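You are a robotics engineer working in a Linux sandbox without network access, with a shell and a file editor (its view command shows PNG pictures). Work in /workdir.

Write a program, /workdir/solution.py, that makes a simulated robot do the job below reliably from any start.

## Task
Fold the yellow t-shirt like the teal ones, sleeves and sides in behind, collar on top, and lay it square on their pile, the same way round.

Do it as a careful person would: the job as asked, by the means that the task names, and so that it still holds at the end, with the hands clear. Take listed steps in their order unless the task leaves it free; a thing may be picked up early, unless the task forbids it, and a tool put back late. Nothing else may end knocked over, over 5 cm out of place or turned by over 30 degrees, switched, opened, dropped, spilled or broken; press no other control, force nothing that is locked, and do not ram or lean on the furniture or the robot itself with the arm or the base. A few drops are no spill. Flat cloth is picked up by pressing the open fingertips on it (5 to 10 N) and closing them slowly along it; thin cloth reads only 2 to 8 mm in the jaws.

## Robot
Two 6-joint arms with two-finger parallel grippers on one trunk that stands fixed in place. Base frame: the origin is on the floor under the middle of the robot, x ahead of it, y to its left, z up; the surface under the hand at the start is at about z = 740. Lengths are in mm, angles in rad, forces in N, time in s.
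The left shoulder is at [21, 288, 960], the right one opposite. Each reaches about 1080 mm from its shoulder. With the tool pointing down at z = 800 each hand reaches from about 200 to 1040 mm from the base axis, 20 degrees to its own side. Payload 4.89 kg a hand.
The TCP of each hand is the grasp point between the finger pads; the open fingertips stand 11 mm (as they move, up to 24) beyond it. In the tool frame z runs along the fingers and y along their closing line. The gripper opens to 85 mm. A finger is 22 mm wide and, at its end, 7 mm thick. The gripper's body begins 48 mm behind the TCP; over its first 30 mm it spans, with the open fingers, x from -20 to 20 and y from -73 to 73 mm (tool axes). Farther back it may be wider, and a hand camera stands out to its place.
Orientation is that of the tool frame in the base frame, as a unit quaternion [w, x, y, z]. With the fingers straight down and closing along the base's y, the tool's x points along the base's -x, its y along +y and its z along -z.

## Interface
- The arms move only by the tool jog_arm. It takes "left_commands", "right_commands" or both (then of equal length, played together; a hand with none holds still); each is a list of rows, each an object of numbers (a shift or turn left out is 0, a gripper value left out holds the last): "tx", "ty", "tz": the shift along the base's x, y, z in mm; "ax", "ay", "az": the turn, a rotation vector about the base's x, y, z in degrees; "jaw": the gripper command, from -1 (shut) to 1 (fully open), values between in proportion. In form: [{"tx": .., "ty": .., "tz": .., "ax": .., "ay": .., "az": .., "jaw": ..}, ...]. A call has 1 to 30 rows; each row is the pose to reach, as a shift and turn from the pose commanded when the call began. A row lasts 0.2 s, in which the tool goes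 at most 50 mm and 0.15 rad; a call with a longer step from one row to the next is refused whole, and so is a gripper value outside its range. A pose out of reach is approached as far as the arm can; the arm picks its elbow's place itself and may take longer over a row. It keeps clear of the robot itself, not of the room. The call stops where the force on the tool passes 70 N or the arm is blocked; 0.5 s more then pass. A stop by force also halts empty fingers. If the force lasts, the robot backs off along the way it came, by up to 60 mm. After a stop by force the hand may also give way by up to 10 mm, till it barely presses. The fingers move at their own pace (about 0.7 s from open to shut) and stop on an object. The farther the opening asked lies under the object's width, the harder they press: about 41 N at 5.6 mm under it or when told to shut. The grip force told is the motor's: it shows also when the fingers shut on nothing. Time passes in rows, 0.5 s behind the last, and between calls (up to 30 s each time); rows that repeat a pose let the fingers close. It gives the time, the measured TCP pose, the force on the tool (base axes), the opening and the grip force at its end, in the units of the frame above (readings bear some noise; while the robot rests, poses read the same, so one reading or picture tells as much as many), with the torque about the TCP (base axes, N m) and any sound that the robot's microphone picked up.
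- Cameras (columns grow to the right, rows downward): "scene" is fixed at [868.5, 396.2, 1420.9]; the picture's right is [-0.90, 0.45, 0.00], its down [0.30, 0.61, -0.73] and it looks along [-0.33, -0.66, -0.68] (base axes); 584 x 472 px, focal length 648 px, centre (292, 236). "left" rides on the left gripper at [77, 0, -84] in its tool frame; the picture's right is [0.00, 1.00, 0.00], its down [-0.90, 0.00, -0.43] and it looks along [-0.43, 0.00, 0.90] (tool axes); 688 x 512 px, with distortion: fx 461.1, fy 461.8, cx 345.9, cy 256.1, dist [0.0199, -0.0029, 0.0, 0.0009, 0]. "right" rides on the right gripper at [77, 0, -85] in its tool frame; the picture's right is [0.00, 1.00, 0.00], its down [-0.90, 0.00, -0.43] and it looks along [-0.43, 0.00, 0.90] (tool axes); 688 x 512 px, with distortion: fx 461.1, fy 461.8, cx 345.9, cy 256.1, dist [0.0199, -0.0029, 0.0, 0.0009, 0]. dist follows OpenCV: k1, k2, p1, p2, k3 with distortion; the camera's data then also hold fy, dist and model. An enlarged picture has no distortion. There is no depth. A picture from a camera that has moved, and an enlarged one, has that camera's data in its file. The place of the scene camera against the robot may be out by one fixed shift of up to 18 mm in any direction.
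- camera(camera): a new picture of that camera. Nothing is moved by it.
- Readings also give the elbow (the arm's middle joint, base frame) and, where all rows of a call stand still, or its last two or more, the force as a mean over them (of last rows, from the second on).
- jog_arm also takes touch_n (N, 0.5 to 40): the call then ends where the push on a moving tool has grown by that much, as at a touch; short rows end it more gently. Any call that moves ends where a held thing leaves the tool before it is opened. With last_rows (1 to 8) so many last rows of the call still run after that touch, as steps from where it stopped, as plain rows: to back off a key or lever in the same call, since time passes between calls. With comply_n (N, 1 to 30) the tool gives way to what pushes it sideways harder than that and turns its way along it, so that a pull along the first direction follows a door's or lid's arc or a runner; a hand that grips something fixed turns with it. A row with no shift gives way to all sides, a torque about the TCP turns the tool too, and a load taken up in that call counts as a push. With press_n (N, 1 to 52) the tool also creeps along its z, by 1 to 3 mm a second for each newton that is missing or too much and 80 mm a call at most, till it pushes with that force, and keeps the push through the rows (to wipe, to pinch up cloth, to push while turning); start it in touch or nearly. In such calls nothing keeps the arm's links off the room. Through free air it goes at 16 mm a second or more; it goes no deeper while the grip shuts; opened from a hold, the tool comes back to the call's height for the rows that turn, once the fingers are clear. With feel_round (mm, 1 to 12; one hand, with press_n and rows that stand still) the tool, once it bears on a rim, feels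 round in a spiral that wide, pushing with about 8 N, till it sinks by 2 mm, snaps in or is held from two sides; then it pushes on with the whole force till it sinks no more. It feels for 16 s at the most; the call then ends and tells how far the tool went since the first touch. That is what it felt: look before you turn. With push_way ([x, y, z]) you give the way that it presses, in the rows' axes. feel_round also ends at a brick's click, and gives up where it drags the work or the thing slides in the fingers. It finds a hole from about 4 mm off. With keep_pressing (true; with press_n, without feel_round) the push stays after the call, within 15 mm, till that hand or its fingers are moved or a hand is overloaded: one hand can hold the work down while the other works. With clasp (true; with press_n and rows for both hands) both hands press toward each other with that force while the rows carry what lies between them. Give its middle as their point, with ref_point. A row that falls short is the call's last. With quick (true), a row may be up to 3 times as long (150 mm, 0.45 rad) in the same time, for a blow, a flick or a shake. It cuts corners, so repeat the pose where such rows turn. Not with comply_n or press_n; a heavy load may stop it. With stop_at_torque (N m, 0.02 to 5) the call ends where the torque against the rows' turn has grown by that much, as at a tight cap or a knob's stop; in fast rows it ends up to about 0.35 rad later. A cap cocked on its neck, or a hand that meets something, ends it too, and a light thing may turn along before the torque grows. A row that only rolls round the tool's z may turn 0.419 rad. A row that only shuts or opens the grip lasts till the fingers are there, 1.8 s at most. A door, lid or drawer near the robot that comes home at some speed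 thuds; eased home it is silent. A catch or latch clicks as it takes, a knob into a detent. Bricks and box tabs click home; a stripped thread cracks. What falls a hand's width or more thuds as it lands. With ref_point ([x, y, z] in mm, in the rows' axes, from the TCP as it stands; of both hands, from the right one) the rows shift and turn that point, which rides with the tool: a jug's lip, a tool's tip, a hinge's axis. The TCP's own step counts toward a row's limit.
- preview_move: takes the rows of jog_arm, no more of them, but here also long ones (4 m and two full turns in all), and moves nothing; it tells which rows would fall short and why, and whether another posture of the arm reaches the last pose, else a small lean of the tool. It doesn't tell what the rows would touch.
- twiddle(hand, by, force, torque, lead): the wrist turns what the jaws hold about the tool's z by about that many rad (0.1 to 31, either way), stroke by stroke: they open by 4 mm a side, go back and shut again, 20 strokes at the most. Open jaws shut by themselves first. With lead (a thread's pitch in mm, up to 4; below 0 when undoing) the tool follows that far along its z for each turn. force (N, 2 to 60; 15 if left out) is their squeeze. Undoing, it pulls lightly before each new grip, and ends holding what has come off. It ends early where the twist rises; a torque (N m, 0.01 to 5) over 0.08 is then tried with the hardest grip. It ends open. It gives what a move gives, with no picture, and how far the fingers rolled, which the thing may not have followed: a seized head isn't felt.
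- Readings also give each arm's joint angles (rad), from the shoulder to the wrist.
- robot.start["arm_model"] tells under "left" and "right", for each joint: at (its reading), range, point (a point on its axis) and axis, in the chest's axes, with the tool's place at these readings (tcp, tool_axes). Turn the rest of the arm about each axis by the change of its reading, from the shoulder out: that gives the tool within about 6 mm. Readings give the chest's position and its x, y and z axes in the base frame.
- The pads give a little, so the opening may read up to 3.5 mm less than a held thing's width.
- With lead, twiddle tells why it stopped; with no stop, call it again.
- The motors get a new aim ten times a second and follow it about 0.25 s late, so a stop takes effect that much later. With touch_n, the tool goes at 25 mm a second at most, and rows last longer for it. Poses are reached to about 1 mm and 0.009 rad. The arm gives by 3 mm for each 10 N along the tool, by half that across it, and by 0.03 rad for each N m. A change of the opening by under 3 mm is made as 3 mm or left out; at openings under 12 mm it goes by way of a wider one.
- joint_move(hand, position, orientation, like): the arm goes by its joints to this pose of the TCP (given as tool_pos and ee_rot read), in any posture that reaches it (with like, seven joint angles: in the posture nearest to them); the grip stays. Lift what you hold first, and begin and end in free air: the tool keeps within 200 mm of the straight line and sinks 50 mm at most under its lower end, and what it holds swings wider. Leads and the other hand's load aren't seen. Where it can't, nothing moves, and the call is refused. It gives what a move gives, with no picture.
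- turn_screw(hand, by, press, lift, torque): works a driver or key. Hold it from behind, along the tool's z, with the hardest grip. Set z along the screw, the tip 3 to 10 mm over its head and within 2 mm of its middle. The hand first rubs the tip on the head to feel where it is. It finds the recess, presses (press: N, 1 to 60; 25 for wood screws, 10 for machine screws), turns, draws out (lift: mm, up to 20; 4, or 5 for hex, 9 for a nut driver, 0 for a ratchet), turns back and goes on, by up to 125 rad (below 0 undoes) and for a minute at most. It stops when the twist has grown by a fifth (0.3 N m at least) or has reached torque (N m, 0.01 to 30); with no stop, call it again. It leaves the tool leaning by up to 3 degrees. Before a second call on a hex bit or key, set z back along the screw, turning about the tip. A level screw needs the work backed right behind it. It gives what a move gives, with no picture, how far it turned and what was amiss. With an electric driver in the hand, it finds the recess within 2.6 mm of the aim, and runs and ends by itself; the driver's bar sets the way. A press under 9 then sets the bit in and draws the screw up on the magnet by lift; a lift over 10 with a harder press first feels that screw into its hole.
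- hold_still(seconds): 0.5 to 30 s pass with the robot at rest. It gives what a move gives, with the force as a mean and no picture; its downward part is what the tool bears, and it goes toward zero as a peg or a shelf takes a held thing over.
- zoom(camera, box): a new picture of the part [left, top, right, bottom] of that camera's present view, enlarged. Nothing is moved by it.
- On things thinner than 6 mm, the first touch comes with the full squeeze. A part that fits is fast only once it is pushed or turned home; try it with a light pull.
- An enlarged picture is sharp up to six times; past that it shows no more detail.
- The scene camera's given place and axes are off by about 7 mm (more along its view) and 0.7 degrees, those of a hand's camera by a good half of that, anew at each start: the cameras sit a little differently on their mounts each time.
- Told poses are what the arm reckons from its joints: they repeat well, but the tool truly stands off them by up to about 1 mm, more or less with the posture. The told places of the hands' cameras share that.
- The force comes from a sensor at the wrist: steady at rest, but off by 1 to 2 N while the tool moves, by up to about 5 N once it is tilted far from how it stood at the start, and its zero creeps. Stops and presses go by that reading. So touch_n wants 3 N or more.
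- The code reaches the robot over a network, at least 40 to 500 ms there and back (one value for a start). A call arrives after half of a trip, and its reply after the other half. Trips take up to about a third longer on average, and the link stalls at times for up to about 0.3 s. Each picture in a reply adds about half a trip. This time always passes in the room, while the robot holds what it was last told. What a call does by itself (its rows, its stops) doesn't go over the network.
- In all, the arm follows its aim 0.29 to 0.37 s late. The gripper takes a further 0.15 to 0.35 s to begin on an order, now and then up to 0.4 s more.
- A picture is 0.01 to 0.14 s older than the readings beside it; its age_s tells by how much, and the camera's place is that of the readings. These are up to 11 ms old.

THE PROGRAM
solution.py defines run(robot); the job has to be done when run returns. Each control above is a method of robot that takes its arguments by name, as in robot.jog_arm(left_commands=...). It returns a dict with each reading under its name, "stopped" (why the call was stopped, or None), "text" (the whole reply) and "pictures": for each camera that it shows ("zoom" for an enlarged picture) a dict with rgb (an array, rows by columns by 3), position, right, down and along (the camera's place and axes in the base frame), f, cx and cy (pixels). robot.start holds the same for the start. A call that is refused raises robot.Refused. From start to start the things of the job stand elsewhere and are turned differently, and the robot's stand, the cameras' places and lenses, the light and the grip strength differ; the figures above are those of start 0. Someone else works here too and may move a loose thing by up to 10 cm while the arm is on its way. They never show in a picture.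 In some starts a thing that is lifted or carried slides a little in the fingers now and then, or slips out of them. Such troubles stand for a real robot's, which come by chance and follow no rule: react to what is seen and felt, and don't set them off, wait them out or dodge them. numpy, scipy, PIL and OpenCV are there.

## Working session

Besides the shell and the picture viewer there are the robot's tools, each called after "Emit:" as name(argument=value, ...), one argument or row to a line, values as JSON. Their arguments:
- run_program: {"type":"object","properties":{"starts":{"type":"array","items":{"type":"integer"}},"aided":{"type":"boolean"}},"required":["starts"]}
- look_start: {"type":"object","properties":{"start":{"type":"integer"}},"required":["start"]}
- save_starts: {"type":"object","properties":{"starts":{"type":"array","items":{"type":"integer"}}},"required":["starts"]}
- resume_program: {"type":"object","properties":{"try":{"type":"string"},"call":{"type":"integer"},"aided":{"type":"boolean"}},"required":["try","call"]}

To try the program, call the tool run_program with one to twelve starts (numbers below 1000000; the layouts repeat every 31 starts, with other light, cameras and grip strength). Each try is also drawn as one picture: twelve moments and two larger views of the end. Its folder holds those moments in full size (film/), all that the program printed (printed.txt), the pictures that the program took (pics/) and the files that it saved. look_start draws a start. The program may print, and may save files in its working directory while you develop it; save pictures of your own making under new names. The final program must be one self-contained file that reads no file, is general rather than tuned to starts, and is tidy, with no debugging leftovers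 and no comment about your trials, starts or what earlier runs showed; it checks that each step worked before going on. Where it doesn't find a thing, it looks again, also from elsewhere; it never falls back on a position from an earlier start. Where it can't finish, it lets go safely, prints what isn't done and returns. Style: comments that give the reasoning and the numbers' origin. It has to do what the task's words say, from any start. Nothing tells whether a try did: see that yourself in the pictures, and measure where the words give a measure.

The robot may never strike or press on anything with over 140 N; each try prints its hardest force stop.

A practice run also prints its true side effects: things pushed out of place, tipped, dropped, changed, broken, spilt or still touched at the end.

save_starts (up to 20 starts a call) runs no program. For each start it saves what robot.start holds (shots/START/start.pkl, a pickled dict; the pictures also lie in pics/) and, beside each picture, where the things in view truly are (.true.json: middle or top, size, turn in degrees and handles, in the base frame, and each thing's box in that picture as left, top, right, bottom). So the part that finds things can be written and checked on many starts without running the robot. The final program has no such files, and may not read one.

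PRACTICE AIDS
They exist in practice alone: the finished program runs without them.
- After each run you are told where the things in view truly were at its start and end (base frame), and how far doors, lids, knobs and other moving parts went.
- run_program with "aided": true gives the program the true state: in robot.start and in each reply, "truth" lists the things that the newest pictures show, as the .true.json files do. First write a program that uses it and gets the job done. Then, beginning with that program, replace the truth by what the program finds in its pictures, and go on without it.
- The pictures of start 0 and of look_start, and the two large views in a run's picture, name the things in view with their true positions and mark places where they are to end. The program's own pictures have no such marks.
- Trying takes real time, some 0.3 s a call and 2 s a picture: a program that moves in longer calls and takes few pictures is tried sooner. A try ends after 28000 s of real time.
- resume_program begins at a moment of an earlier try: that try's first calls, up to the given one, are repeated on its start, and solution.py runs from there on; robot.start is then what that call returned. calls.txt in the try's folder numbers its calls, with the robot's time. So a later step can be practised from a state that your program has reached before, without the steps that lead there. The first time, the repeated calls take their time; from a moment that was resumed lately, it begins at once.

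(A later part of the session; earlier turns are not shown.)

```bash
cd /workdir; cat src/c_vision.py; for n in 4 7 16 17; do echo "=== $n"; grep -v "^   jog" runs/013_start$n/log.txt; done
```

```text
# ---------------------------------------------------------------- pictures

def to_pixels(picture, points):
    ray = np.asarray(points, float) - picture["position"]
    depth = np.maximum(ray @ picture["along"], 1.0)
    x, y = (np.clip(ray @ picture[axis] / depth, -2, 2) for axis in ("right", "down"))
    k1, k2, p1, p2, k3 = picture.get("dist", np.zeros(5))
    r = x * x + y * y
    gain = 1 + r * (k1 + r * (k2 + r * k3))
    x, y = x * gain + 2 * p1 * x * y + p2 * (r + 2 * x * x), y * gain + p1 * (r + 2 * y * y) + 2 * p2 * x * y
    return np.stack([picture["cx"] + picture["f"] * x, picture["cy"] + picture.get("fy", picture["f"]) * y], -1)


def to_plane(picture, pixels, z):
    matrix = np.array([[picture["f"], 0, picture["cx"]], [0, picture.get("fy", picture["f"]), picture["cy"]],
                       [0, 0, 1]])
    flat = cv2.undistortPoints(np.asarray(pixels, float).reshape(-1, 1, 2), matrix,
                               np.asarray(picture.get("dist", np.zeros(5)), float))[:, 0]
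    ray = np.outer(flat[:, 0], picture["right"]) + np.outer(flat[:, 1], picture["down"]) + picture["along"]
    return (picture["position"] + ray * ((z - picture["position"][2]) / np.minimum(ray[:, 2:], -0.05)))[:, :2]


class View:
    """One picture, sorted by colour. Ratios of the channels do not change with shade, and
    taking them against the wood of the same picture takes out the camera's colour cast."""

    def __init__(self, picture):
        self.picture = picture
        rgb = cv2.GaussianBlur(picture["rgb"].astype(np.float32), (0, 0), 1.0)
        self.grey = picture["rgb"].astype(np.float32).mean(2)
        red, green, blue = np.log(rgb + 4).transpose(2, 0, 1)
        cool, pale = green - red, blue - green
        lit = rgb.max(2) > 25
        warm = (rgb.max(2) > 45) & (cool < -0.1) & (pale < -0.27) & (2 * cool - pale < 0.25)
        if warm.mean() > 0.03:
            cool, pale = cool - np.median(cool[warm]) - 0.27, pale - np.median(pale[warm]) - 0.47
        # As (cool, pale): wood (-0.27, -0.47), yellow (-0.24, -1.05), teal (0.7, -0.08),
        # the print's blue (0.4, 0.25), floor and robot about (-0.08, -0.08).
        self.yellow = lit & (2 * cool - pale > 0.2) & (pale < -0.62) & (cool < 0.1)
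        self.wood = (rgb.max(2) > 40) & (np.abs(2 * cool - pale + 0.07) < 0.14) & (pale < -0.3)
        self.teal = (cool > 0.25) & (pale < 0.4 * cool - 0.15)
        self.blue = lit & (cool > 0.15) & (pale > 0.4 * cool - 0.1)
        # Hidden from view: beyond the frame, and behind the dark fingers that reach in from below.
        dark = (rgb.max(2) < 110) & (pale > -0.3) & (cool < 0.1)
        dark[:len(dark) // 2] = False
        labels, _ = ndimage.label(dark)
        self.hidden = np.isin(labels, labels[-1][labels[-1] > 0])
        self.hidden[[0, -1]] = self.hidden[:, [0, -1]] = True

    def sample(self, image, points, z, outside=0.0):
        """The image's values where the given points, at height z, show."""
        points = np.asarray(points, float)
        pixels = to_pixels(self.picture, np.concatenate([points, np.full(points.shape[:-1] + (1,), z)], -1))
        return ndimage.map_coordinates(image.astype(np.float32), np.moveaxis(pixels[..., ::-1], -1, 0), order=1,
                                       cval=outside)

    def patch(self, mask, z):
        """The largest patch of a mask as an Outline at height z, or None."""
        mask = cv2.morphologyEx(mask.astype(np.uint8), cv2.MORPH_OPEN, np.ones((3, 3), np.uint8))
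        mask = cv2.morphologyEx(mask, cv2.MORPH_CLOSE, np.ones((5, 5), np.uint8))
        contours, _ = cv2.findContours(mask, cv2.RETR_EXTERNAL, cv2.CHAIN_APPROX_NONE)
        pixels = max(contours, key=cv2.contourArea, default=None)
        if pixels is None or cv2.contourArea(pixels) < 1200:
            return None
        pixels = pixels[:, 0]
        cut = ndimage.binary_dilation(self.hidden, iterations=5)[pixels[:, 1], pixels[:, 0]].sum() > 3
        return Outline(to_plane(self.picture, pixels, z), self, whole=not cut)

    def cloth(self, colour):
        """A shirt's colour together with its print, which may reach the outline."""
        labels, _ = ndimage.label(ndimage.binary_dilation(self.blue, iterations=3))
        mask = colour.copy()
        for label, box in enumerate(ndimage.find_objects(labels), 1):
            spot = labels[box] == label
            rim = ndimage.binary_dilation(spot, iterations=3) & ~spot
            if rim.any() and colour[box][rim].mean() > 0.3:
                mask[box] |= spot
        return mask

    def shirt(self, z=TABLE + 5):
        return self.patch(self.cloth(self.yellow), z)


class Outline:
    """A closed outline, anticlockwise, with a point every 2 mm."""
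    SPACING = 2.0

    def __init__(self, points, view, whole):
        if cv2.contourArea(points.astype(np.float32), oriented=True) < 0:
            points = points[::-1]
        points = ndimage.gaussian_filter1d(points, 1.0, axis=0, mode="wrap")
        ring = np.vstack([points, points[:1]])
        run = np.r_[0, np.cumsum(norm(np.diff(ring, axis=0)))]
        even = np.arange(0, run[-1], self.SPACING)
        self.points = np.c_[np.interp(even, run, ring[:, 0]), np.interp(even, run, ring[:, 1])]
        self.view, self.whole = view, whole
        moments = cv2.moments(self.points.astype(np.float32))
        self.area = moments["m00"]
        self.centre = np.array([moments["m10"], moments["m01"]]) / self.area

    def depth(self, point):
        """How far a point lies inside."""
        return cv2.pointPolygonTest(self.points.astype(np.float32), (float(point[0]), float(point[1])), True)

    def grip_near(self, point, radius=34.0):
        """The middle of the cloth that lies within radius of a point on the outline."""
        offsets = np.mgrid[-radius:radius:3, -radius:radius:3].reshape(2, -1).T
        return np.mean([point + step for step in offsets[norm(offsets) < radius] if self.depth(point + step) > 0], 0)

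    def onward(self, index, length):
        return self.points[(index + int(round(length / self.SPACING))) % len(self.points)]

    def corners(self, arm=26, least=50):
        """Indices where the outline turns left by least degrees or more, judged over arm mm."""
        index = np.arange(len(self.points))
        before, after = self.points - self.onward(index, -arm), self.onward(index, arm) - self.points
        turn = np.degrees(np.arctan2(before[:, 0] * after[:, 1] - before[:, 1] * after[:, 0], (before * after).sum(1)))
        peak = ndimage.maximum_filter1d(turn, int(arm / self.SPACING) * 2 + 1, mode="wrap")
        return index[(turn == peak) & (turn > least)]


class Frame:
    """Axes on a shirt: along from the middle of its hem toward its collar, across to the left of that."""

    def __init__(self, origin, heading):
        self.origin, self.heading = np.asarray(origin, float), float(heading)
        self.axes = np.array([unit(heading), unit(heading + 90)])

    def point(self, along, across):
        return self.origin + np.stack(np.broadcast_arrays(along, across), -1) @ self.axes

    def local(self, points):
        return (points - self.origin) @ self.axes.T

    def edge(self, outline, side, along, reach=4.0):
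        """How far the outline reaches out to one side (1 or -1) at each distance along; nan off its ends."""
        local = self.local(outline.points)
        near = np.abs(local[:, 0] - np.reshape(along, (-1, 1))) < reach
        return np.where(near.any(1), np.where(near, side * local[:, 1], -np.inf).max(1), np.nan)

    def length(self, outline, across=70.0):
        local = self.local(outline.points)
        return local[np.abs(local[:, 1]) < across, 0].max(initial=0)


def find_hem(shirt):
    """The frame and the two corners of the hem, if it lies open: a nearly straight edge as long as
    the shirt is wide, with the body going off squarely from both of its ends."""
    found, count = [], len(shirt.points)
    for i, j in itertools.permutations(shirt.corners(arm=30, least=35), 2):
        a, b = shirt.points[i], shirt.points[j]
        edge = shirt.points[(i + np.arange((j - i) % count)) % count]
        width = norm(b - a)
        if not WIDTH - 65 < width < WIDTH + 25 or len(edge) * shirt.SPACING > 1.25 * width:
            continue
        frame = Frame((a + b) / 2, bearing(b - a) + 90)
        bow = np.abs(frame.local(edge)[:, 0]).max()
        sides = np.array([frame.edge(shirt, side, [60, 110, 160]) for side in (1, -1)])
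        if np.isnan(sides).any():
            continue
        # The hem's seam is a dark line, about 14 mm in, that keeps its distance from the edge.
        inward = edge[8:-8, None] + np.arange(6, 41, 2)[:, None] * frame.axes[0]
        shade = np.log(shirt.view.sample(shirt.view.grey, inward, TABLE + 4, 1) + 1)
        shade = np.median(shade - np.median(shade, 1, keepdims=True), 0)
        seam = -shade[:9].min()
        flaw = bow + np.abs(sides.sum(0) - WIDTH).mean() / 2 + abs(width - WIDTH) / 3 + np.abs(np.diff(sides, axis=0)).mean() / 6
        found.append((flaw - 300 * min(seam, 0.08), frame, a, b))
        note("hem?", a.round(), b.round(), dict(bow=bow, width=width, seam=seam, flaw=flaw), sides.round().tolist())
    best = min(found, key=lambda entry: entry[0], default=None)
    return best[1:] if best and best[0] < 45 else None


def face_up(shirt, frame):
    """The print (about 3000 square mm of blue) is on the chest."""
    along, across = np.meshgrid(np.arange(170, 310, 4), np.arange(-100, 100, 4))
    return 16 * shirt.view.sample(shirt.view.blue, frame.point(along, across), TABLE + 4).sum() > 1200


def body_frame(shirt, hem):
    """The frame along the middle between the side seams, if the whole body lies flat."""
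    along = np.arange(30, 221, 10)
    left, right = hem.edge(shirt, 1, along), hem.edge(shirt, -1, along)
    note("body", (left + right).round(), hem.length(shirt), shirt.area)
    if not np.all(np.abs(left + right - WIDTH) < 32) or hem.length(shirt) < LENGTH - 30:
        return None
    slope, offset = np.polyfit(along, (left - right) / 2, 1)
    return Frame(hem.point(0, offset), hem.heading + np.degrees(np.arctan(slope)))


class Pile:
    """The top teal shirt: its size, and a frame from the middle of its folded end toward its collar."""

    def __init__(self, outline):
        centre, size, turn = cv2.minAreaRect(outline.points.astype(np.float32))
        heading = turn + 90 * (size[1] > size[0])
        self.length, self.width, self.centre = max(size), min(size), np.array(centre)
        along, across = np.meshgrid(np.arange(-100, 101, 5), np.arange(-70, 71, 5))
        blue = outline.view.sample(outline.view.blue, Frame(centre, heading).point(along, across), PILE_EDGE)
        # The print is on the half away from the collar.
        heading += 180 * ((blue * along).sum() > 0)
        self.frame = Frame(self.centre - self.length / 2 * unit(heading), wrap(heading))


class TableMap:
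    """Where the table top is bare (or bears only the shirt), on a 10 mm grid."""
    X, Y = np.arange(100.0, 1300, 10), np.arange(-1100.0, 1100, 10)

    def __init__(self, views):
        grid = np.stack(np.meshgrid(self.X, self.Y, indexing="ij"), -1)
        # Seen from beside the table, its legs pass for top as well; so the views vote.
        seen = [view.sample(~ndimage.binary_dilation(view.hidden, iterations=8), grid, TABLE) > 0.5 for view in views]
        bare = [view.sample(view.wood | view.cloth(view.yellow), grid, TABLE) > 0.5 for view in views]
        free = np.sum(np.logical_and(seen, bare), 0) > 0.7 * np.sum(seen, 0)
        free = ndimage.binary_closing(free, np.ones((3, 3)), iterations=2)
        labels, _ = ndimage.label(ndimage.binary_opening(free, iterations=2))
        self.free = labels == 1 + np.argmax(np.bincount(labels.ravel(), minlength=2)[1:])
        self.margins = 10 * (ndimage.distance_transform_edt(self.free) - ndimage.distance_transform_edt(~self.free))

    def margin(self, points):
        """How far points lie inside the free top."""
        cells = (np.asarray(points) - [self.X[0], self.Y[0]]) / 10
        return ndimage.map_coordinates(self.margins, np.moveaxis(cells, -1, 0), order=1, cval=-200.0) - 5


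=== 4
{'scene': 1, 'hover': 1, 'hgap': 50, 'across': 1, 'allow': 45, 'below': 22, 'trail': 30}
bench [ 820. -160.] 180.0
pile [390.96 244.38] -9.03 221.38 181.88
shirt [759.  -2.] 29401 True
open [694.75  83.46] [826.74 -80.55] room 12.66 to [500.   0.] -90.0 [array([695.,  83., 740., -51.,   0.,  -0.]), array([827., -81., 740.,  39.,   0.,   0.])]
stretch 211.07 417.08
lay room 10.65 [array([ 307., -305.,  818.,    0.,   -0.,   -0.]), array([ 693., -305.,  818.,   90.,   -0.,   -0.])]
shirt [ 529. -178.] 101746 False
hem? [ 713. -325.] [678. -21.] {'bow': (11.60), 'width': (306.59), 'seam': (0.03), 'flaw': (19.67)} [[155.0, 143.0, 132.0], [162.0, 169.0, 173.0]]
hem? [678. -21.] [366. -31.] {'bow': (7.73), 'width': (311.48), 'seam': (0.13), 'flaw': (13.80)} [[164.0, 165.0, 163.0], [156.0, 159.0, 158.0]]
hem? [366. -31.] [ 300. -302.] {'bow': (53.79), 'width': (278.64), 'seam': (0.02), 'flaw': (75.07)} [[161.0, 177.0, 193.0], [139.0, 133.0, 120.0]]
spread [523. -44. 740.   2. 275.   0.] face up True room 44.09 [array([660., -39., 740.,   2.,   0.,   0.]), array([385., -49., 740.,   2.,   0.,   0.])]
stretch 274.47 309.40
lay room 40.34 [array([802., -21., 818.,  90.,  -0.,   0.]), array([ 802., -299.,  818.,   90.,   -0.,    0.])]
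shirt [ 613. -158.] 134531 True
hem? [ 566. -359.] [ 817. -308.] {'bow': (29.62), 'width': (255.90), 'seam': (0.01), 'flaw': (97.61)} [[207.0, 236.0, 257.0], [140.0, 149.0, 158.0]]
hem? [ 817. -308.] [810.   3.] {'bow': (7.13), 'width': (311.12), 'seam': (0.00), 'flaw': (12.33)} [[166.0, 166.0, 165.0], [149.0, 151.0, 154.0]]
hem? [810.   3.] [509.  72.] {'bow': (54.30), 'width': (308.53), 'seam': (0.02), 'flaw': (91.17)} [[176.0, 186.0, 197.0], [184.0, 197.0, 203.0]]
hem? [509.  72.] [ 401. -218.] {'bow': (33.84), 'width': (309.34), 'seam': (0.03), 'flaw': (76.54)} [[151.0, 118.0, 137.0], [196.0, 234.0, 258.0]]
hem? [ 401. -122.] [ 486. -372.] {'bow': (30.96), 'width': (264.43), 'seam': (0.05), 'flaw': (97.03)} [[199.0, 250.0, 280.0], [144.0, 120.0, 134.0]]
body [312. 313. 314. 315. 315. 315. 315. 316. 317. 317. 318. 318. 319. 319. 320. 320. 320. 320. 320. 362.] 414.33 134530.86
spread [ 795. -153.  740.   91.  275.    0.] face up False room 33.15 [array([792., -16., 740.,  91.,  -0.,   0.]), array([ 799., -291.,  740.,   91.,   -0.,    0.])]
stretch 276.95 312.63
lay room 46.83 [array([802., -20., 818.,  90.,  -0.,   0.]), array([ 802., -300.,  818.,   90.,   -0.,    0.])]
shirt [ 618. -171.] 138533 True
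hem? [ 573. -365.] [ 831. -319.] {'bow': (25.69), 'width': (262.41), 'seam': (0.01), 'flaw': (109.93)} [[245.0, 261.0, 276.0], [141.0, 149.0, 158.0]]
hem? [ 831. -319.] [819.  -9.] {'bow': (6.59), 'width': (310.28), 'seam': (0.24), 'flaw': (11.69)} [[163.0, 163.0, 163.0], [151.0, 157.0, 160.0]]
hem? [819.  -9.] [539.  41.] {'bow': (40.77), 'width': (284.38), 'seam': (0.02), 'flaw': (102.78)} [[162.0, 171.0, 181.0], [216.0, 229.0, 237.0]]
< truncated lines 254-261 >
... 146. 138. 129. 115. 113. 107.  97.  95.  94.  94.  93.  92.  92.  91.] [158. 145. 141. 132. 127. 126. 124. 123. 120. 118. 117. 114. 112. 112. 112. 113. 114. 114. 113.]
turn over [ 44. 146.] [22. 13.] right 45.0 [ 782. -319.  740.  -90.   -0.   -0.] [ 804. -186.  754.  -90.   -0.   -0.]
turn over [  85. -145.] [ 22. -15.] right 45.0 [740. -27. 740. -90.  -0.  -0.] [ 804. -157.  754.  -90.   -0.    0.]
a pinch took too little cloth
shirt [ 622. -148.] 85004 True
edges [38. 42. 48. 55. 60. 67. 73. 83. 86. 89. 95. 95. 95. 95. 95. 96. 95. 95. 94.] [173. 168. 154. 143. 134. 133. 131. 128. 125. 122. 120. 116. 115. 114. 114. 113. 114. 113. 111.]
turn over [  76. -160.] [22.  0.] right 45.0 [749. -12. 740. -90.  -0.  -0.] [ 804. -173.  754.  -90.   -0.    0.]
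a pinch took too little cloth
shirt [ 622. -148.] 85283 True
edges [37. 42. 48. 54. 60. 68. 73. 83. 87. 89. 95. 95. 96. 96. 96. 96. 96. 95. 94.] [173. 169. 158. 149. 136. 134. 132. 129. 125. 121. 119. 117. 114. 114. 114. 114. 114. 114. 112.]
pile [390.65   244.58] -9.47 220.83 182.40
stack [ 426. -164.  740.   90.  167.    0.] top 421.07 hem 181.23 room 25.35 [array([427., -81., 740., -90.,  -0.,  -0.]), array([496., 312., 802., -99., -30.,   5.]), array([ 426., -248.,  740.,   90.,    0.,    0.]), array([468., 147., 802.,  81., -30.,   5.])]
SETBACK a pinch took too little cloth
=== 7
{'scene': 1, 'hover': 1, 'perp': 1, 'hgap': 45, 'press': 10, 'gap': 20, 'sgap': 20}
bench [ 800. -140.] 180.0
pile [472.14 264.97] 9.57 215.34 177.95
shirt [738.  98.] 27951 True
open [726.26 202.24 ] [761.26  -1.05] room 9.55 to [500.   0.] -90.0 [array([726., 202., 740., -80.,   0.,  -0.]), array([761.,  -1., 740., -80.,   0.,  -0.])]
stretch 206.46 432.78
lay room 6.99 [array([ 300., -305.,  818.,    0.,   -0.,   -0.]), array([ 700., -305.,  818.,   -0.,   -0.,   -0.])]
shirt [ 513. -174.] 99557 False
hem? [ 720. -308.] [665. -22.] {'bow': (26.33), 'width': (291.08), 'seam': (0.03), 'flaw': (44.79)} [[148.0, 130.0, 118.0], [158.0, 171.0, 180.0]]
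hem? [665. -22.] [355. -27.] {'bow': (5.46), 'width': (310.09), 'seam': (0.16), 'flaw': (13.43)} [[165.0, 167.0, 166.0], [157.0, 157.0, 158.0]]
hem? [355. -27.] [ 313. -325.] {'bow': (31.95), 'width': (300.67), 'seam': (0.01), 'flaw': (52.44)} [[163.0, 173.0, 181.0], [128.0, 125.0, 115.0]]
hem? [355. -27.] [ 285. -292.] {'bow': (50.78), 'width': (273.85), 'seam': (0.02), 'flaw': (73.65)} [[157.0, 173.0, 188.0], [147.0, 132.0, 118.0]]
spread [510. -43. 740.   1. 274.   0.] face up True room 45.0 [array([647., -41., 740.,   1.,   0.,   0.]), array([373., -45., 740.,   1.,   0.,   0.])]
stretch 274.03 303.93
lay room 50.74 [array([782.,  -4., 818.,  90.,  -0.,   0.]), array([ 782., -276.,  818.,   90.,   -0.,    0.])]
shirt [ 593. -132.] 137361 True
hem? [ 799. -277.] [801.  24.] {'bow': (9.32), 'width': (300.63), 'seam': (0.07), 'flaw': (16.34)} [[163.0, 165.0, 167.0], [150.0, 147.0, 145.0]]
hem? [801.  24.] [549.  57.] {'bow': (38.41), 'width': (254.97), 'seam': (0.02), 'flaw': (124.35)} [[142.0, 149.0, 155.0], [249.0, 261.0, 270.0]]
hem? [801.  24.] [483.  85.] {'bow': (53.02), 'width': (324.13), 'seam': (0.02), 'flaw': (106.64)} [[181.0, 190.0, 200.0], [201.0, 216.0, 223.0]]
hem? [483.  85.] [ 373. -197.] {'bow': (33.51), 'width': (303.39), 'seam': (0.02), 'flaw': (77.65)} [[150.0, 125.0, 145.0], [207.0, 249.0, 222.0]]
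body [313. 313. 313. 313. 312. 312. 312. 312. 312. 312. 313. 313. 312. 312. 313. 313. 313. 312. 311. 310.] 428.39 137360.92
turn over [351. 174.] [351.  52.] right 29.71 [ 453. -313.  740.   91.   -0.    0.] [ 450. -191.  754.   91.    1.  -45.]
turn over [ 305. -205.] [305. -21.] left 29.71 [492.  67. 740. -89.   0.  -0.] [ 495. -117.  754.  -89.   -1.   45.]
shirt [ 610. -144.] 103042 True
edges [152. 156. 155. 152. 148. 144. 141. 137. 132. 128. 124. 124. 122. 122. 122. 122. 122. 122. 123.] [146. 136. 129. 129. 128. 126. 123. 120. 116. 115. 111. 107. 102. 103. 104. 107. 108. 107. 107.]
turn over [ 23. 143.] [22. 13.] right 45.0 [ 780. -276.  740.  -89.    0.   -0.] [ 778. -146.  754.  -89.    0.   -0.]
turn over [  89. -133.] [ 22. -23.] right 45.0 [709.  -1. 740. -89.   0.  -0.] [ 778. -110.  754.  -89.   -0.    0.]
a move was stopped: stopped in row 5 (right hand): the held thing left the tool; the commanded pose is now the measured one
shirt [ 601. -128.] 94949 True
edges [ 72.  76.  82.  89.  91.  97. 101. 104. 106. 109. 110. 114. 116. 118. 122. 125. 127. 127. 128.] [149. 145. 142. 135. 129. 130. 128. 126. 124. 122. 120. 116. 112. 111. 110. 112. 112. 109. 108.]
turn over [  17. -136.] [ 22. -20.] left 22.88 [781.   3. 740. -89.   0.  -0.] [ 778. -113.  754.  -89.    0.    0.]
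shirt [ 587. -141.] 84438 True
edges [ 74.  78.  84.  90.  92.  99. 103. 105. 108. 109. 111. 115. 117. 118. 123. 126. 127. 127. 128.] [ 67.  66.  71.  76.  86.  92.  98. 103. 106. 108. 109. 107. 108. 108. 111. 112. 113. 113. 112.]
pile [472.21 264.65] 9.93 215.25 177.59
stack [ 412. -152.  740.   91.  192.    0.] top 420.26 hem 186.00 room 13.99 [array([410., -56., 740., -89.,   0.,  -0.]), array([534., 373., 802., -80.,  -0.,  -0.]), array([ 414., -248.,  740.,   91.,   -0.,    0.]), array([567., 184., 802., 100.,  -0.,  -0.])]
SETBACK a pinch took too little cloth
=== 16
{'scene': 1, 'hover': 1, 'radius': 24, 'hgap': 20, 'press': 10, 'sleeve': (255, 300), 'trail': 45}
bench [ 840. -140.] 180.0
pile [324.91 213.44] 1.48 215.24 176.99
shirt [735.  21.] 27309 True
open [682.65 115.68] [800.28 -63.86  ] room 10.71 to [460.   0.] -90.0 [array([683., 116., 740., -57.,   0.,  -0.]), array([800., -64., 740.,  33.,   0.,   0.])]
SETBACK a pinch took too little cloth
shirt [735.  22.] 26924 True
open [678.28 110.94] [798.07 -56.62] room 10.71 to [460.   0.] -90.0 [array([678., 111., 740., -54.,   0.,  -0.]), array([798., -57., 740.,  36.,   0.,   0.])]
stretch 206.40 411.68
lay room 6.88 [array([ 270., -305.,  818.,   -0.,   -0.,   -0.]), array([ 650., -305.,  818.,   90.,   -0.,   -0.])]
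shirt [ 485. -179.] 96922 False
hem? [ 673. -316.] [628. -21.] {'bow': (12.30), 'width': (298.05), 'seam': (0.02), 'flaw': (28.02)} [[146.0, 133.0, 127.0], [158.0, 165.0, 168.0]]
hem? [628. -21.] [321. -43.] {'bow': (7.19), 'width': (307.67), 'seam': (0.15), 'flaw': (10.96)} [[161.0, 160.0, 159.0], [155.0, 155.0, 155.0]]
hem? [321. -43.] [ 265. -313.] {'bow': (50.94), 'width': (275.57), 'seam': (0.00), 'flaw': (78.40)} [[160.0, 176.0, 191.0], [131.0, 126.0, 113.0]]
spread [476. -50. 740.   4. 272.   0.] face up True room 38.27 [array([611., -40., 740.,   4.,   0.,   0.]), array([340., -60., 740.,   4.,   0.,   0.])]
stretch 271.43 305.86
lay room 37.76 [array([822.,  -3., 818.,  90.,  -0.,   0.]), array([ 822., -277.,  818.,   90.,   -0.,    0.])]
shirt [ 630. -143.] 134610 True
hem? [ 531. -381.] [ 829. -299.] {'bow': (58.63), 'width': (308.95), 'seam': (0.01), 'flaw': (92.78)} [[177.0, 188.0, 197.0], [176.0, 190.0, 204.0]]
hem? [ 829. -299.] [822.  12.] {'bow': (8.56), 'width': (310.72), 'seam': (0.01), 'flaw': (12.55)} [[156.0, 154.0, 152.0], [161.0, 162.0, 164.0]]
hem? [822.  12.] [540.  93.] {'bow': (53.88), 'width': (293.80), 'seam': (0.00), 'flaw': (92.35)} [[175.0, 190.0, 204.0], [175.0, 189.0, 193.0]]
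hem? [540.  93.] [ 424. -191.] {'bow': (31.99), 'width': (306.24), 'seam': (0.03), 'flaw': (88.55)} [[146.0, 117.0, 138.0], [209.0, 252.0, 287.0]]
hem? [ 426. -102.] [ 531. -381.] {'bow': (33.14), 'width': (298.15), 'seam': (0.04), 'flaw': (90.01)} [[213.0, 255.0, 287.0], [138.0, 104.0, 123.0]]
body [314. 315. 316. 317. 317. 317. 317. 316. 316. 316. 317. 316. 316. 316. 315. 316. 316. 316. 353. 361.] 402.71 134609.82
spread [ 808. -144.  740.   91.  275.    0.] face up False room 27.01 [array([805.,  -6., 740.,  91.,  -0.,   0.]), array([ 811., -281.,  740.,   91.,   -0.,    0.])]
stretch 275.45 301.23
lay room 36.63 [array([822.,  -5., 818.,  90.,  -0.,   0.]), array([ 822., -275.,  818.,   90.,   -0.,    0.])]
shirt [ 651. -140.] 129557 True
hem? [ 579. -346.] [ 845. -290.] {'bow': (35.05), 'width': (272.07), 'seam': (0.01), 'flaw': (93.50)} [[207.0, 221.0, 228.0], [156.0, 166.0, 176.0]]
hem? [ 845. -290.] [841.  14.] {'bow': (7.88), 'width': (304.01), 'seam': (0.07), 'flaw': (12.67)} [[157.0, 157.0, 159.0], [153.0, 157.0, 160.0]]
hem? [625.  63.] [ 442. -189.] {'bow': (77.39), 'width': (311.56), 'seam': (0.01), 'flaw': (119.88)} [[148.0, 181.0, 216.0], [191.0, 215.0, 213.0]]
hem? [446. -90.] [ 579. -346.] {'bow': (53.50), 'width': (288.45), 'seam': (0.02), 'flaw': (98.35)} [[190.0, 227.0, 227.0], [127.0, 149.0, 173.0]]
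hem? [446. -90.] [ 617. -336.] {'bow': (79.14), 'width': (299.61), 'seam': (0.01), 'flaw': (123.10)} [[183.0, 213.0, 215.0], [149.0, 180.0, 213.0]]
body [316. 314. 313. 310. 311. 312. 313. 314. 314. 315. 316. 317. 318. 319. 319. 320. 321. 322. 359. 381.] 401.61 129557.27
spread [ 825. -138.  740.   91.  268.    0.] face up False room 12.31 [array([823.,  -4., 740.,  91.,  -0.,   0.]), array([ 827., -272.,  740.,   91.,   -0.,    0.])]
stretch 268.72 297.40
lay room 35.70 [array([822.,  -7., 818.,  90.,  -0.,   0.]), array([ 822., -273.,  818.,   90.,   -0.,    0.])]
shirt [ 655. -146.] 131352 False
hem? [ 618. -339.] [ 864. -294.] {'bow': (30.82), 'width': (249.46), 'seam': (0.01), 'flaw': (111.49)} [[241.0, 255.0, 267.0], [136.0, 135.0, 144.0]]
hem? [ 864. -294.] [848.   6.] {'bow': (9.62), 'width': (301.36), 'seam': (0.12), 'flaw': (16.72)} [[157.0, 154.0, 152.0], [156.0, 162.0, 167.0]]
hem? [627.  56.] [ 444. -196.] {'bow': (79.54), 'width': (311.45), 'seam': (0.01), 'flaw': (121.79)} [[150.0, 183.0, 215.0], [191.0, 215.0, 209.0]]
hem? [447. -97.] [ 618. -339.] {'bow': (79.48), 'width': (296.70), 'seam': (0.01), 'flaw': (125.84)} [[181.0, 210.0, 213.0], [152.0, 186.0, 221.0]]
body [316. 316. 314. 313. 314. 314. 315. 316. 317. 317. 318. 318. 319. 319. 319. 320. 321. 322. 323. 365.] 414.14 131351.95
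spread [ 838. -145.  740.   93.  265.    0.] face up False room 33.87 [array([831., -12., 740.,  93.,  -0.,   0.]), array([ 845., -277.,  740.,   93.,   -0.,    0.])]
stretch 265.74 295.95
lay room 35.34 [array([822.,  -8., 818.,  90.,  -0.,   0.]), array([ 822., -272.,  818.,   90.,   -0.,    0.])]
=== 17
{'scene': 1, 'hover': 1, 'perp': 1, 'radius': 22, 'hgap': 24, 'rise': 0.4, 'sideways': 1, 'inside': 10}
bench [ 820. -160.] 190.0
pile [418.73 205.67 ] 1.82 216.06 177.68
shirt [711. 104.] 27691 True
open [657.65 200.55 ] [778.00  18.34] room 11.20 to [480.   0.] -90.0 [array([658., 201., 740., -57.,   0.,  -0.]), array([778.,  18., 740., -57.,   0.,  -0.])]
stretch 219.77 517.83
lay room 5.56 [array([ 237., -305.,  818.,    0.,  -14.,    0.]), array([ 723., -305.,  818.,   -0.,   -0.,   -0.])]
shirt [ 468. -182.] 100818 False
hem? [ 711. -309.] [614. -26.] {'bow': (59.34), 'width': (298.68), 'seam': (0.03), 'flaw': (77.25)} [[136.0, 127.0, 108.0], [173.0, 192.0, 207.0]]
hem? [614. -26.] [308. -32.] {'bow': (6.88), 'width': (305.74), 'seam': (0.18), 'flaw': (12.05)} [[160.0, 162.0, 162.0], [154.0, 155.0, 155.0]]
hem? [308. -32.] [ 261. -331.] {'bow': (33.68), 'width': (302.35), 'seam': (0.01), 'flaw': (51.04)} [[166.0, 176.0, 187.0], [133.0, 126.0, 115.0]]
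hem? [308. -32.] [ 239. -292.] {'bow': (56.15), 'width': (268.98), 'seam': (0.02), 'flaw': (76.73)} [[156.0, 173.0, 188.0], [156.0, 138.0, 122.0]]
spread [461. -47. 740.   1. 270.   0.] face up True room 16.20 [array([596., -44., 740.,   1.,   0.,   0.]), array([326., -50., 740.,   1.,   0.,   0.])]
stretch 269.44 296.24
lay room 15.00 [array([779., -33., 818., 100.,  -0.,  -0.]), array([ 825., -293.,  818.,   99.,   -0.,   -0.])]
shirt [ 610. -197.] 132573 True
hem? [ 552. -452.] [ 830. -318.] {'bow': (57.22), 'width': (309.25), 'seam': (0.02), 'flaw': (89.39)} [[167.0, 180.0, 189.0], [178.0, 192.0, 205.0]]
hem? [ 830. -318.] [776.  -9.] {'bow': (6.77), 'width': (313.34), 'seam': (0.11), 'flaw': (7.65)} [[156.0, 155.0, 155.0], [155.0, 157.0, 156.0]]
hem? [776.  -9.] [470.  23.] {'bow': (61.05), 'width': (307.58), 'seam': (0.01), 'flaw': (93.43)} [[178.0, 191.0, 206.0], [166.0, 180.0, 188.0]]
hem? [470.  23.] [ 417. -279.] {'bow': (31.42), 'width': (306.84), 'seam': (0.06), 'flaw': (86.01)} [[142.0, 103.0, 122.0], [211.0, 245.0, 300.0]]
hem? [ 402. -182.] [ 552. -452.] {'bow': (34.58), 'width': (308.81), 'seam': (0.04), 'flaw': (92.15)} [[214.0, 257.0, 301.0], [141.0, 106.0, 121.0]]
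body [309. 309. 310. 311. 312. 312. 312. 312. 312. 312. 312. 311. 312. 312. 312. 313. 313. 313. 313. 391.] 400.34 132572.89
spread [ 785. -167.  740.  100.  277.    0.] face up False room 16.20 [array([761., -30., 740., 100.,  -0.,   0.]), array([ 810., -303.,  740.,  100.,   -0.,    0.])]
stretch 277.55 304.79
lay room 16.10 [array([779., -29., 818., 100.,  -0.,  -0.]), array([ 826., -297.,  818.,  100.,   -0.,   -0.])]
shirt [ 629. -202.] 125995 True
hem? [ 538. -407.] [ 857. -303.] {'bow': (21.10), 'width': (335.51), 'seam': (0.00), 'flaw': (69.91)} [[198.0, 212.0, 221.0], [161.0, 171.0, 179.0]]
hem? [ 857. -303.] [785.  -7.] {'bow': (12.42), 'width': (304.79), 'seam': (0.15), 'flaw': (17.99)} [[159.0, 162.0, 161.0], [151.0, 155.0, 158.0]]
hem? [550. -24.] [ 437. -288.] {'bow': (68.82), 'width': (287.61), 'seam': (0.03), 'flaw': (115.11)} [[150.0, 183.0, 215.0], [180.0, 207.0, 210.0]]
hem? [ 418. -188.] [ 538. -407.] {'bow': (31.40), 'width': (249.87), 'seam': (0.04), 'flaw': (84.87)} [[187.0, 222.0, 220.0], [152.0, 137.0, 150.0]]
hem? [ 418. -188.] [ 631. -398.] {'bow': (75.70), 'width': (299.11), 'seam': (0.02), 'flaw': (117.91)} [[182.0, 206.0, 207.0], [152.0, 183.0, 213.0]]
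body [305. 309. 310. 311. 312. 314. 315. 315. 317. 317. 317. 318. 319. 319. 320. 320. 320. 321. 323. 342.] 404.23 125995.45
turn over [280. 178.] [280.  48.] right 29.71 [ 583. -390.  740.  101.   -0.    0.] [ 558. -263.  754.  101.    9.  -44.]
turn over [ 279. -176.] [279. -49.] right 29.71 [514. -43. 740. -79.   0.  -0.] [ 539. -168.  754.  -79.   -9.   44.]
shirt [ 649. -201.] 82739 True
edges [150. 153. 150. 151. 147. 143. 137. 131. 122. 113. 100.  90.  93.  90.  87.  86.  86.  88.  82.] [161. 157. 149. 136. 126. 117. 108.  99.  91.  90.  88.  85.  82.  81.  80.  81.  83.  83.  84.]
turn over [ 39. 140.] [22. 16.] right 45.0 [ 811. -307.  740.  -79.    0.   -0.] [ 804. -182.  754.  -79.    0.   -0.]
turn over [  88. -148.] [22. -8.] right 45.0 [708. -34. 740. -79.   0.  -0.] [ 800. -159.  754.  -79.   -0.    0.]
shirt [ 635. -200.] 59564 True
edges [53. 57. 64. 69. 73. 78. 84. 86. 91. 94. 94. 95. 93. 89. 85. 80. 76. 72. 59.] [ 72.  65.  60.  58.  53.  57.  60.  65.  69.  74.  77.  85.  89.  94.  99. 103. 105.  85.   8.]
pile [418.68 205.60] 2.04 216.20 177.64
stack [ 471. -223.  740.  101.  143.    0.] top 389.28 hem 154.08 room 15.44 [array([ 457., -153.,  740.,   11.,    0.,    0.]), array([496., 280., 802.,   2.,  -0.,  -0.]), array([ 484., -293.,  740.,   11.,    0.,    0.]), array([501., 137., 802.,   2.,  -0.,  -0.])]
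```

```bash
cd /workdir; cat dev/ov.py dev/sheet.py dev/mk.sh dev/build.sh; ls runs/013_start4 runs/013_start4/pics | head -100
```

```text
import sys,glob; sys.path.insert(0,'/workdir/dev')
from lib import *
# ov.py RUNPREFIX box res which(-1) cam cols
box=eval(sys.argv[2]); res=float(sys.argv[3]); ks=eval(sys.argv[4]); cam=sys.argv[5]; cols=int(sys.argv[6])
ims=[]
for r in sorted(glob.glob(f'/workdir/runs/{sys.argv[1]}*'),key=lambda s:(s.split('_start')[0],int(s.split('start')[-1].split('_')[0]))):
    fs=sorted(glob.glob(r+f'/pics/*{cam}.png'))
    for k in ks:
        try: f=fs[k]
        except IndexError: continue
        im=grid(ortho(loadpic(f),745,box,res),box,res); cv2.putText(im,r.split('start')[-1]+' '+os.path.basename(f)[:-4],(40,im.shape[0]-6),0,0.6,(255,0,0),2); ims.append(im)
while len(ims)%cols: ims.append(ims[0]*0)
cv2.imwrite('/tmp/a.png',np.vstack([np.hstack(ims[i:i+cols]) for i in range(0,len(ims),cols)])[:,:,::-1])
import sys,glob,cv2,numpy as np,os
# sheet.py RUN [cols] [width] [from] [to] [camera]
r=sorted(glob.glob(f'/workdir/runs/{sys.argv[1]}*'))[-1]; cols=int(sys.argv[2]) if len(sys.argv)>2 else 4; w=int(sys.argv[3]) if len(sys.argv)>3 else 400
a=int(sys.argv[4]) if len(sys.argv)>4 else 1; b=int(sys.argv[5]) if len(sys.argv)>5 else 9999; c=sys.argv[6] if len(sys.argv)>6 else ''
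f=[x for x in sorted(glob.glob(r+'/pics/*.png')) if a<=int(os.path.basename(x).split('_')[0])<=b and c in os.path.basename(x)]
ims=[]
for x in f:
    im=cv2.resize(cv2.imread(x),(w,w*3//4),interpolation=cv2.INTER_AREA); cv2.putText(im,os.path.basename(x)[:-4],(3,14),0,0.5,(0,0,255),1); ims.append(im)
while len(ims)%cols: ims.append(ims[0]*0)
cv2.imwrite('/tmp/a.png',np.vstack([np.hstack(ims[i:i+cols]) for i in range(0,len(ims),cols)])); print(r,len(f))
# mk.sh 'VARIANTS dict' : dev solution with per-start parameters
cd /workdir; sh dev/build.sh; cp dev/core.py solution.py
cat >> solution.py <<X


def run(robot):
    import os, traceback
    n = int(os.getcwd().split('start')[-1].split('_')[0])
    V = $1
    P.update(V.get('all', {})); P.update(V.get(n, {}))
    note(P)
    try:
        Job(robot).run()
    except Exception:
        note(traceback.format_exc().replace('\n', ' | '))
X
cd /workdir; cat src/[a-z]_*.py > dev/core.py
runs/013_start4:
calls.txt
film
film.png
log.txt
pics
printed.txt
solution.py

runs/013_start4/pics:
000_left.json
000_left.png
000_right.json
000_right.png
000_scene.json
000_scene.png
002_left.json
002_left.png
003_right.json
003_right.png
006_left.json
006_left.png
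007_right.json
007_right.png
009_left.json
009_left.png
010_right.json
010_right.png
013_left.json
013_left.png
014_right.json
014_right.png
017_left.json
017_left.png
019_right.json
019_right.png
022_left.json
022_left.png
023_right.json
023_right.png
031_scene.json
031_scene.png
038_right.json
038_right.png
040_right.json
040_right.png
043_left.json
043_left.png
044_right.json
044_right.png
052_scene.json
052_scene.png
059_right.json
059_right.png
062_left.json
062_left.png
063_right.json
063_right.png
071_scene.json
071_scene.png
077_right.json
077_right.png
080_right.json
080_right.png
089_left.json
089_left.png
098_right.json
098_right.png
100_right.json
100_right.png
108_right.json
108_right.png
115_right.json
115_right.png
118_right.json
118_right.png
124_right.json
124_right.png
127_left.json
127_left.png
129_left.json
129_left.png
130_right.json
130_right.png
```

```bash
cd /workdir; python dev/sheet.py 013_start4 5 380 38; cp /tmp/a.png /tmp/s4.png; python dev/sheet.py 013_start7 5 380 38; cp /tmp/a.png /tmp/s7.png; python dev/sheet.py 013_start17 5 380 38; cp /tmp/a.png /tmp/s17.png
```

```text
/workdir/runs/013_start4 21
/workdir/runs/013_start7 16
/workdir/runs/013_start17 24
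```

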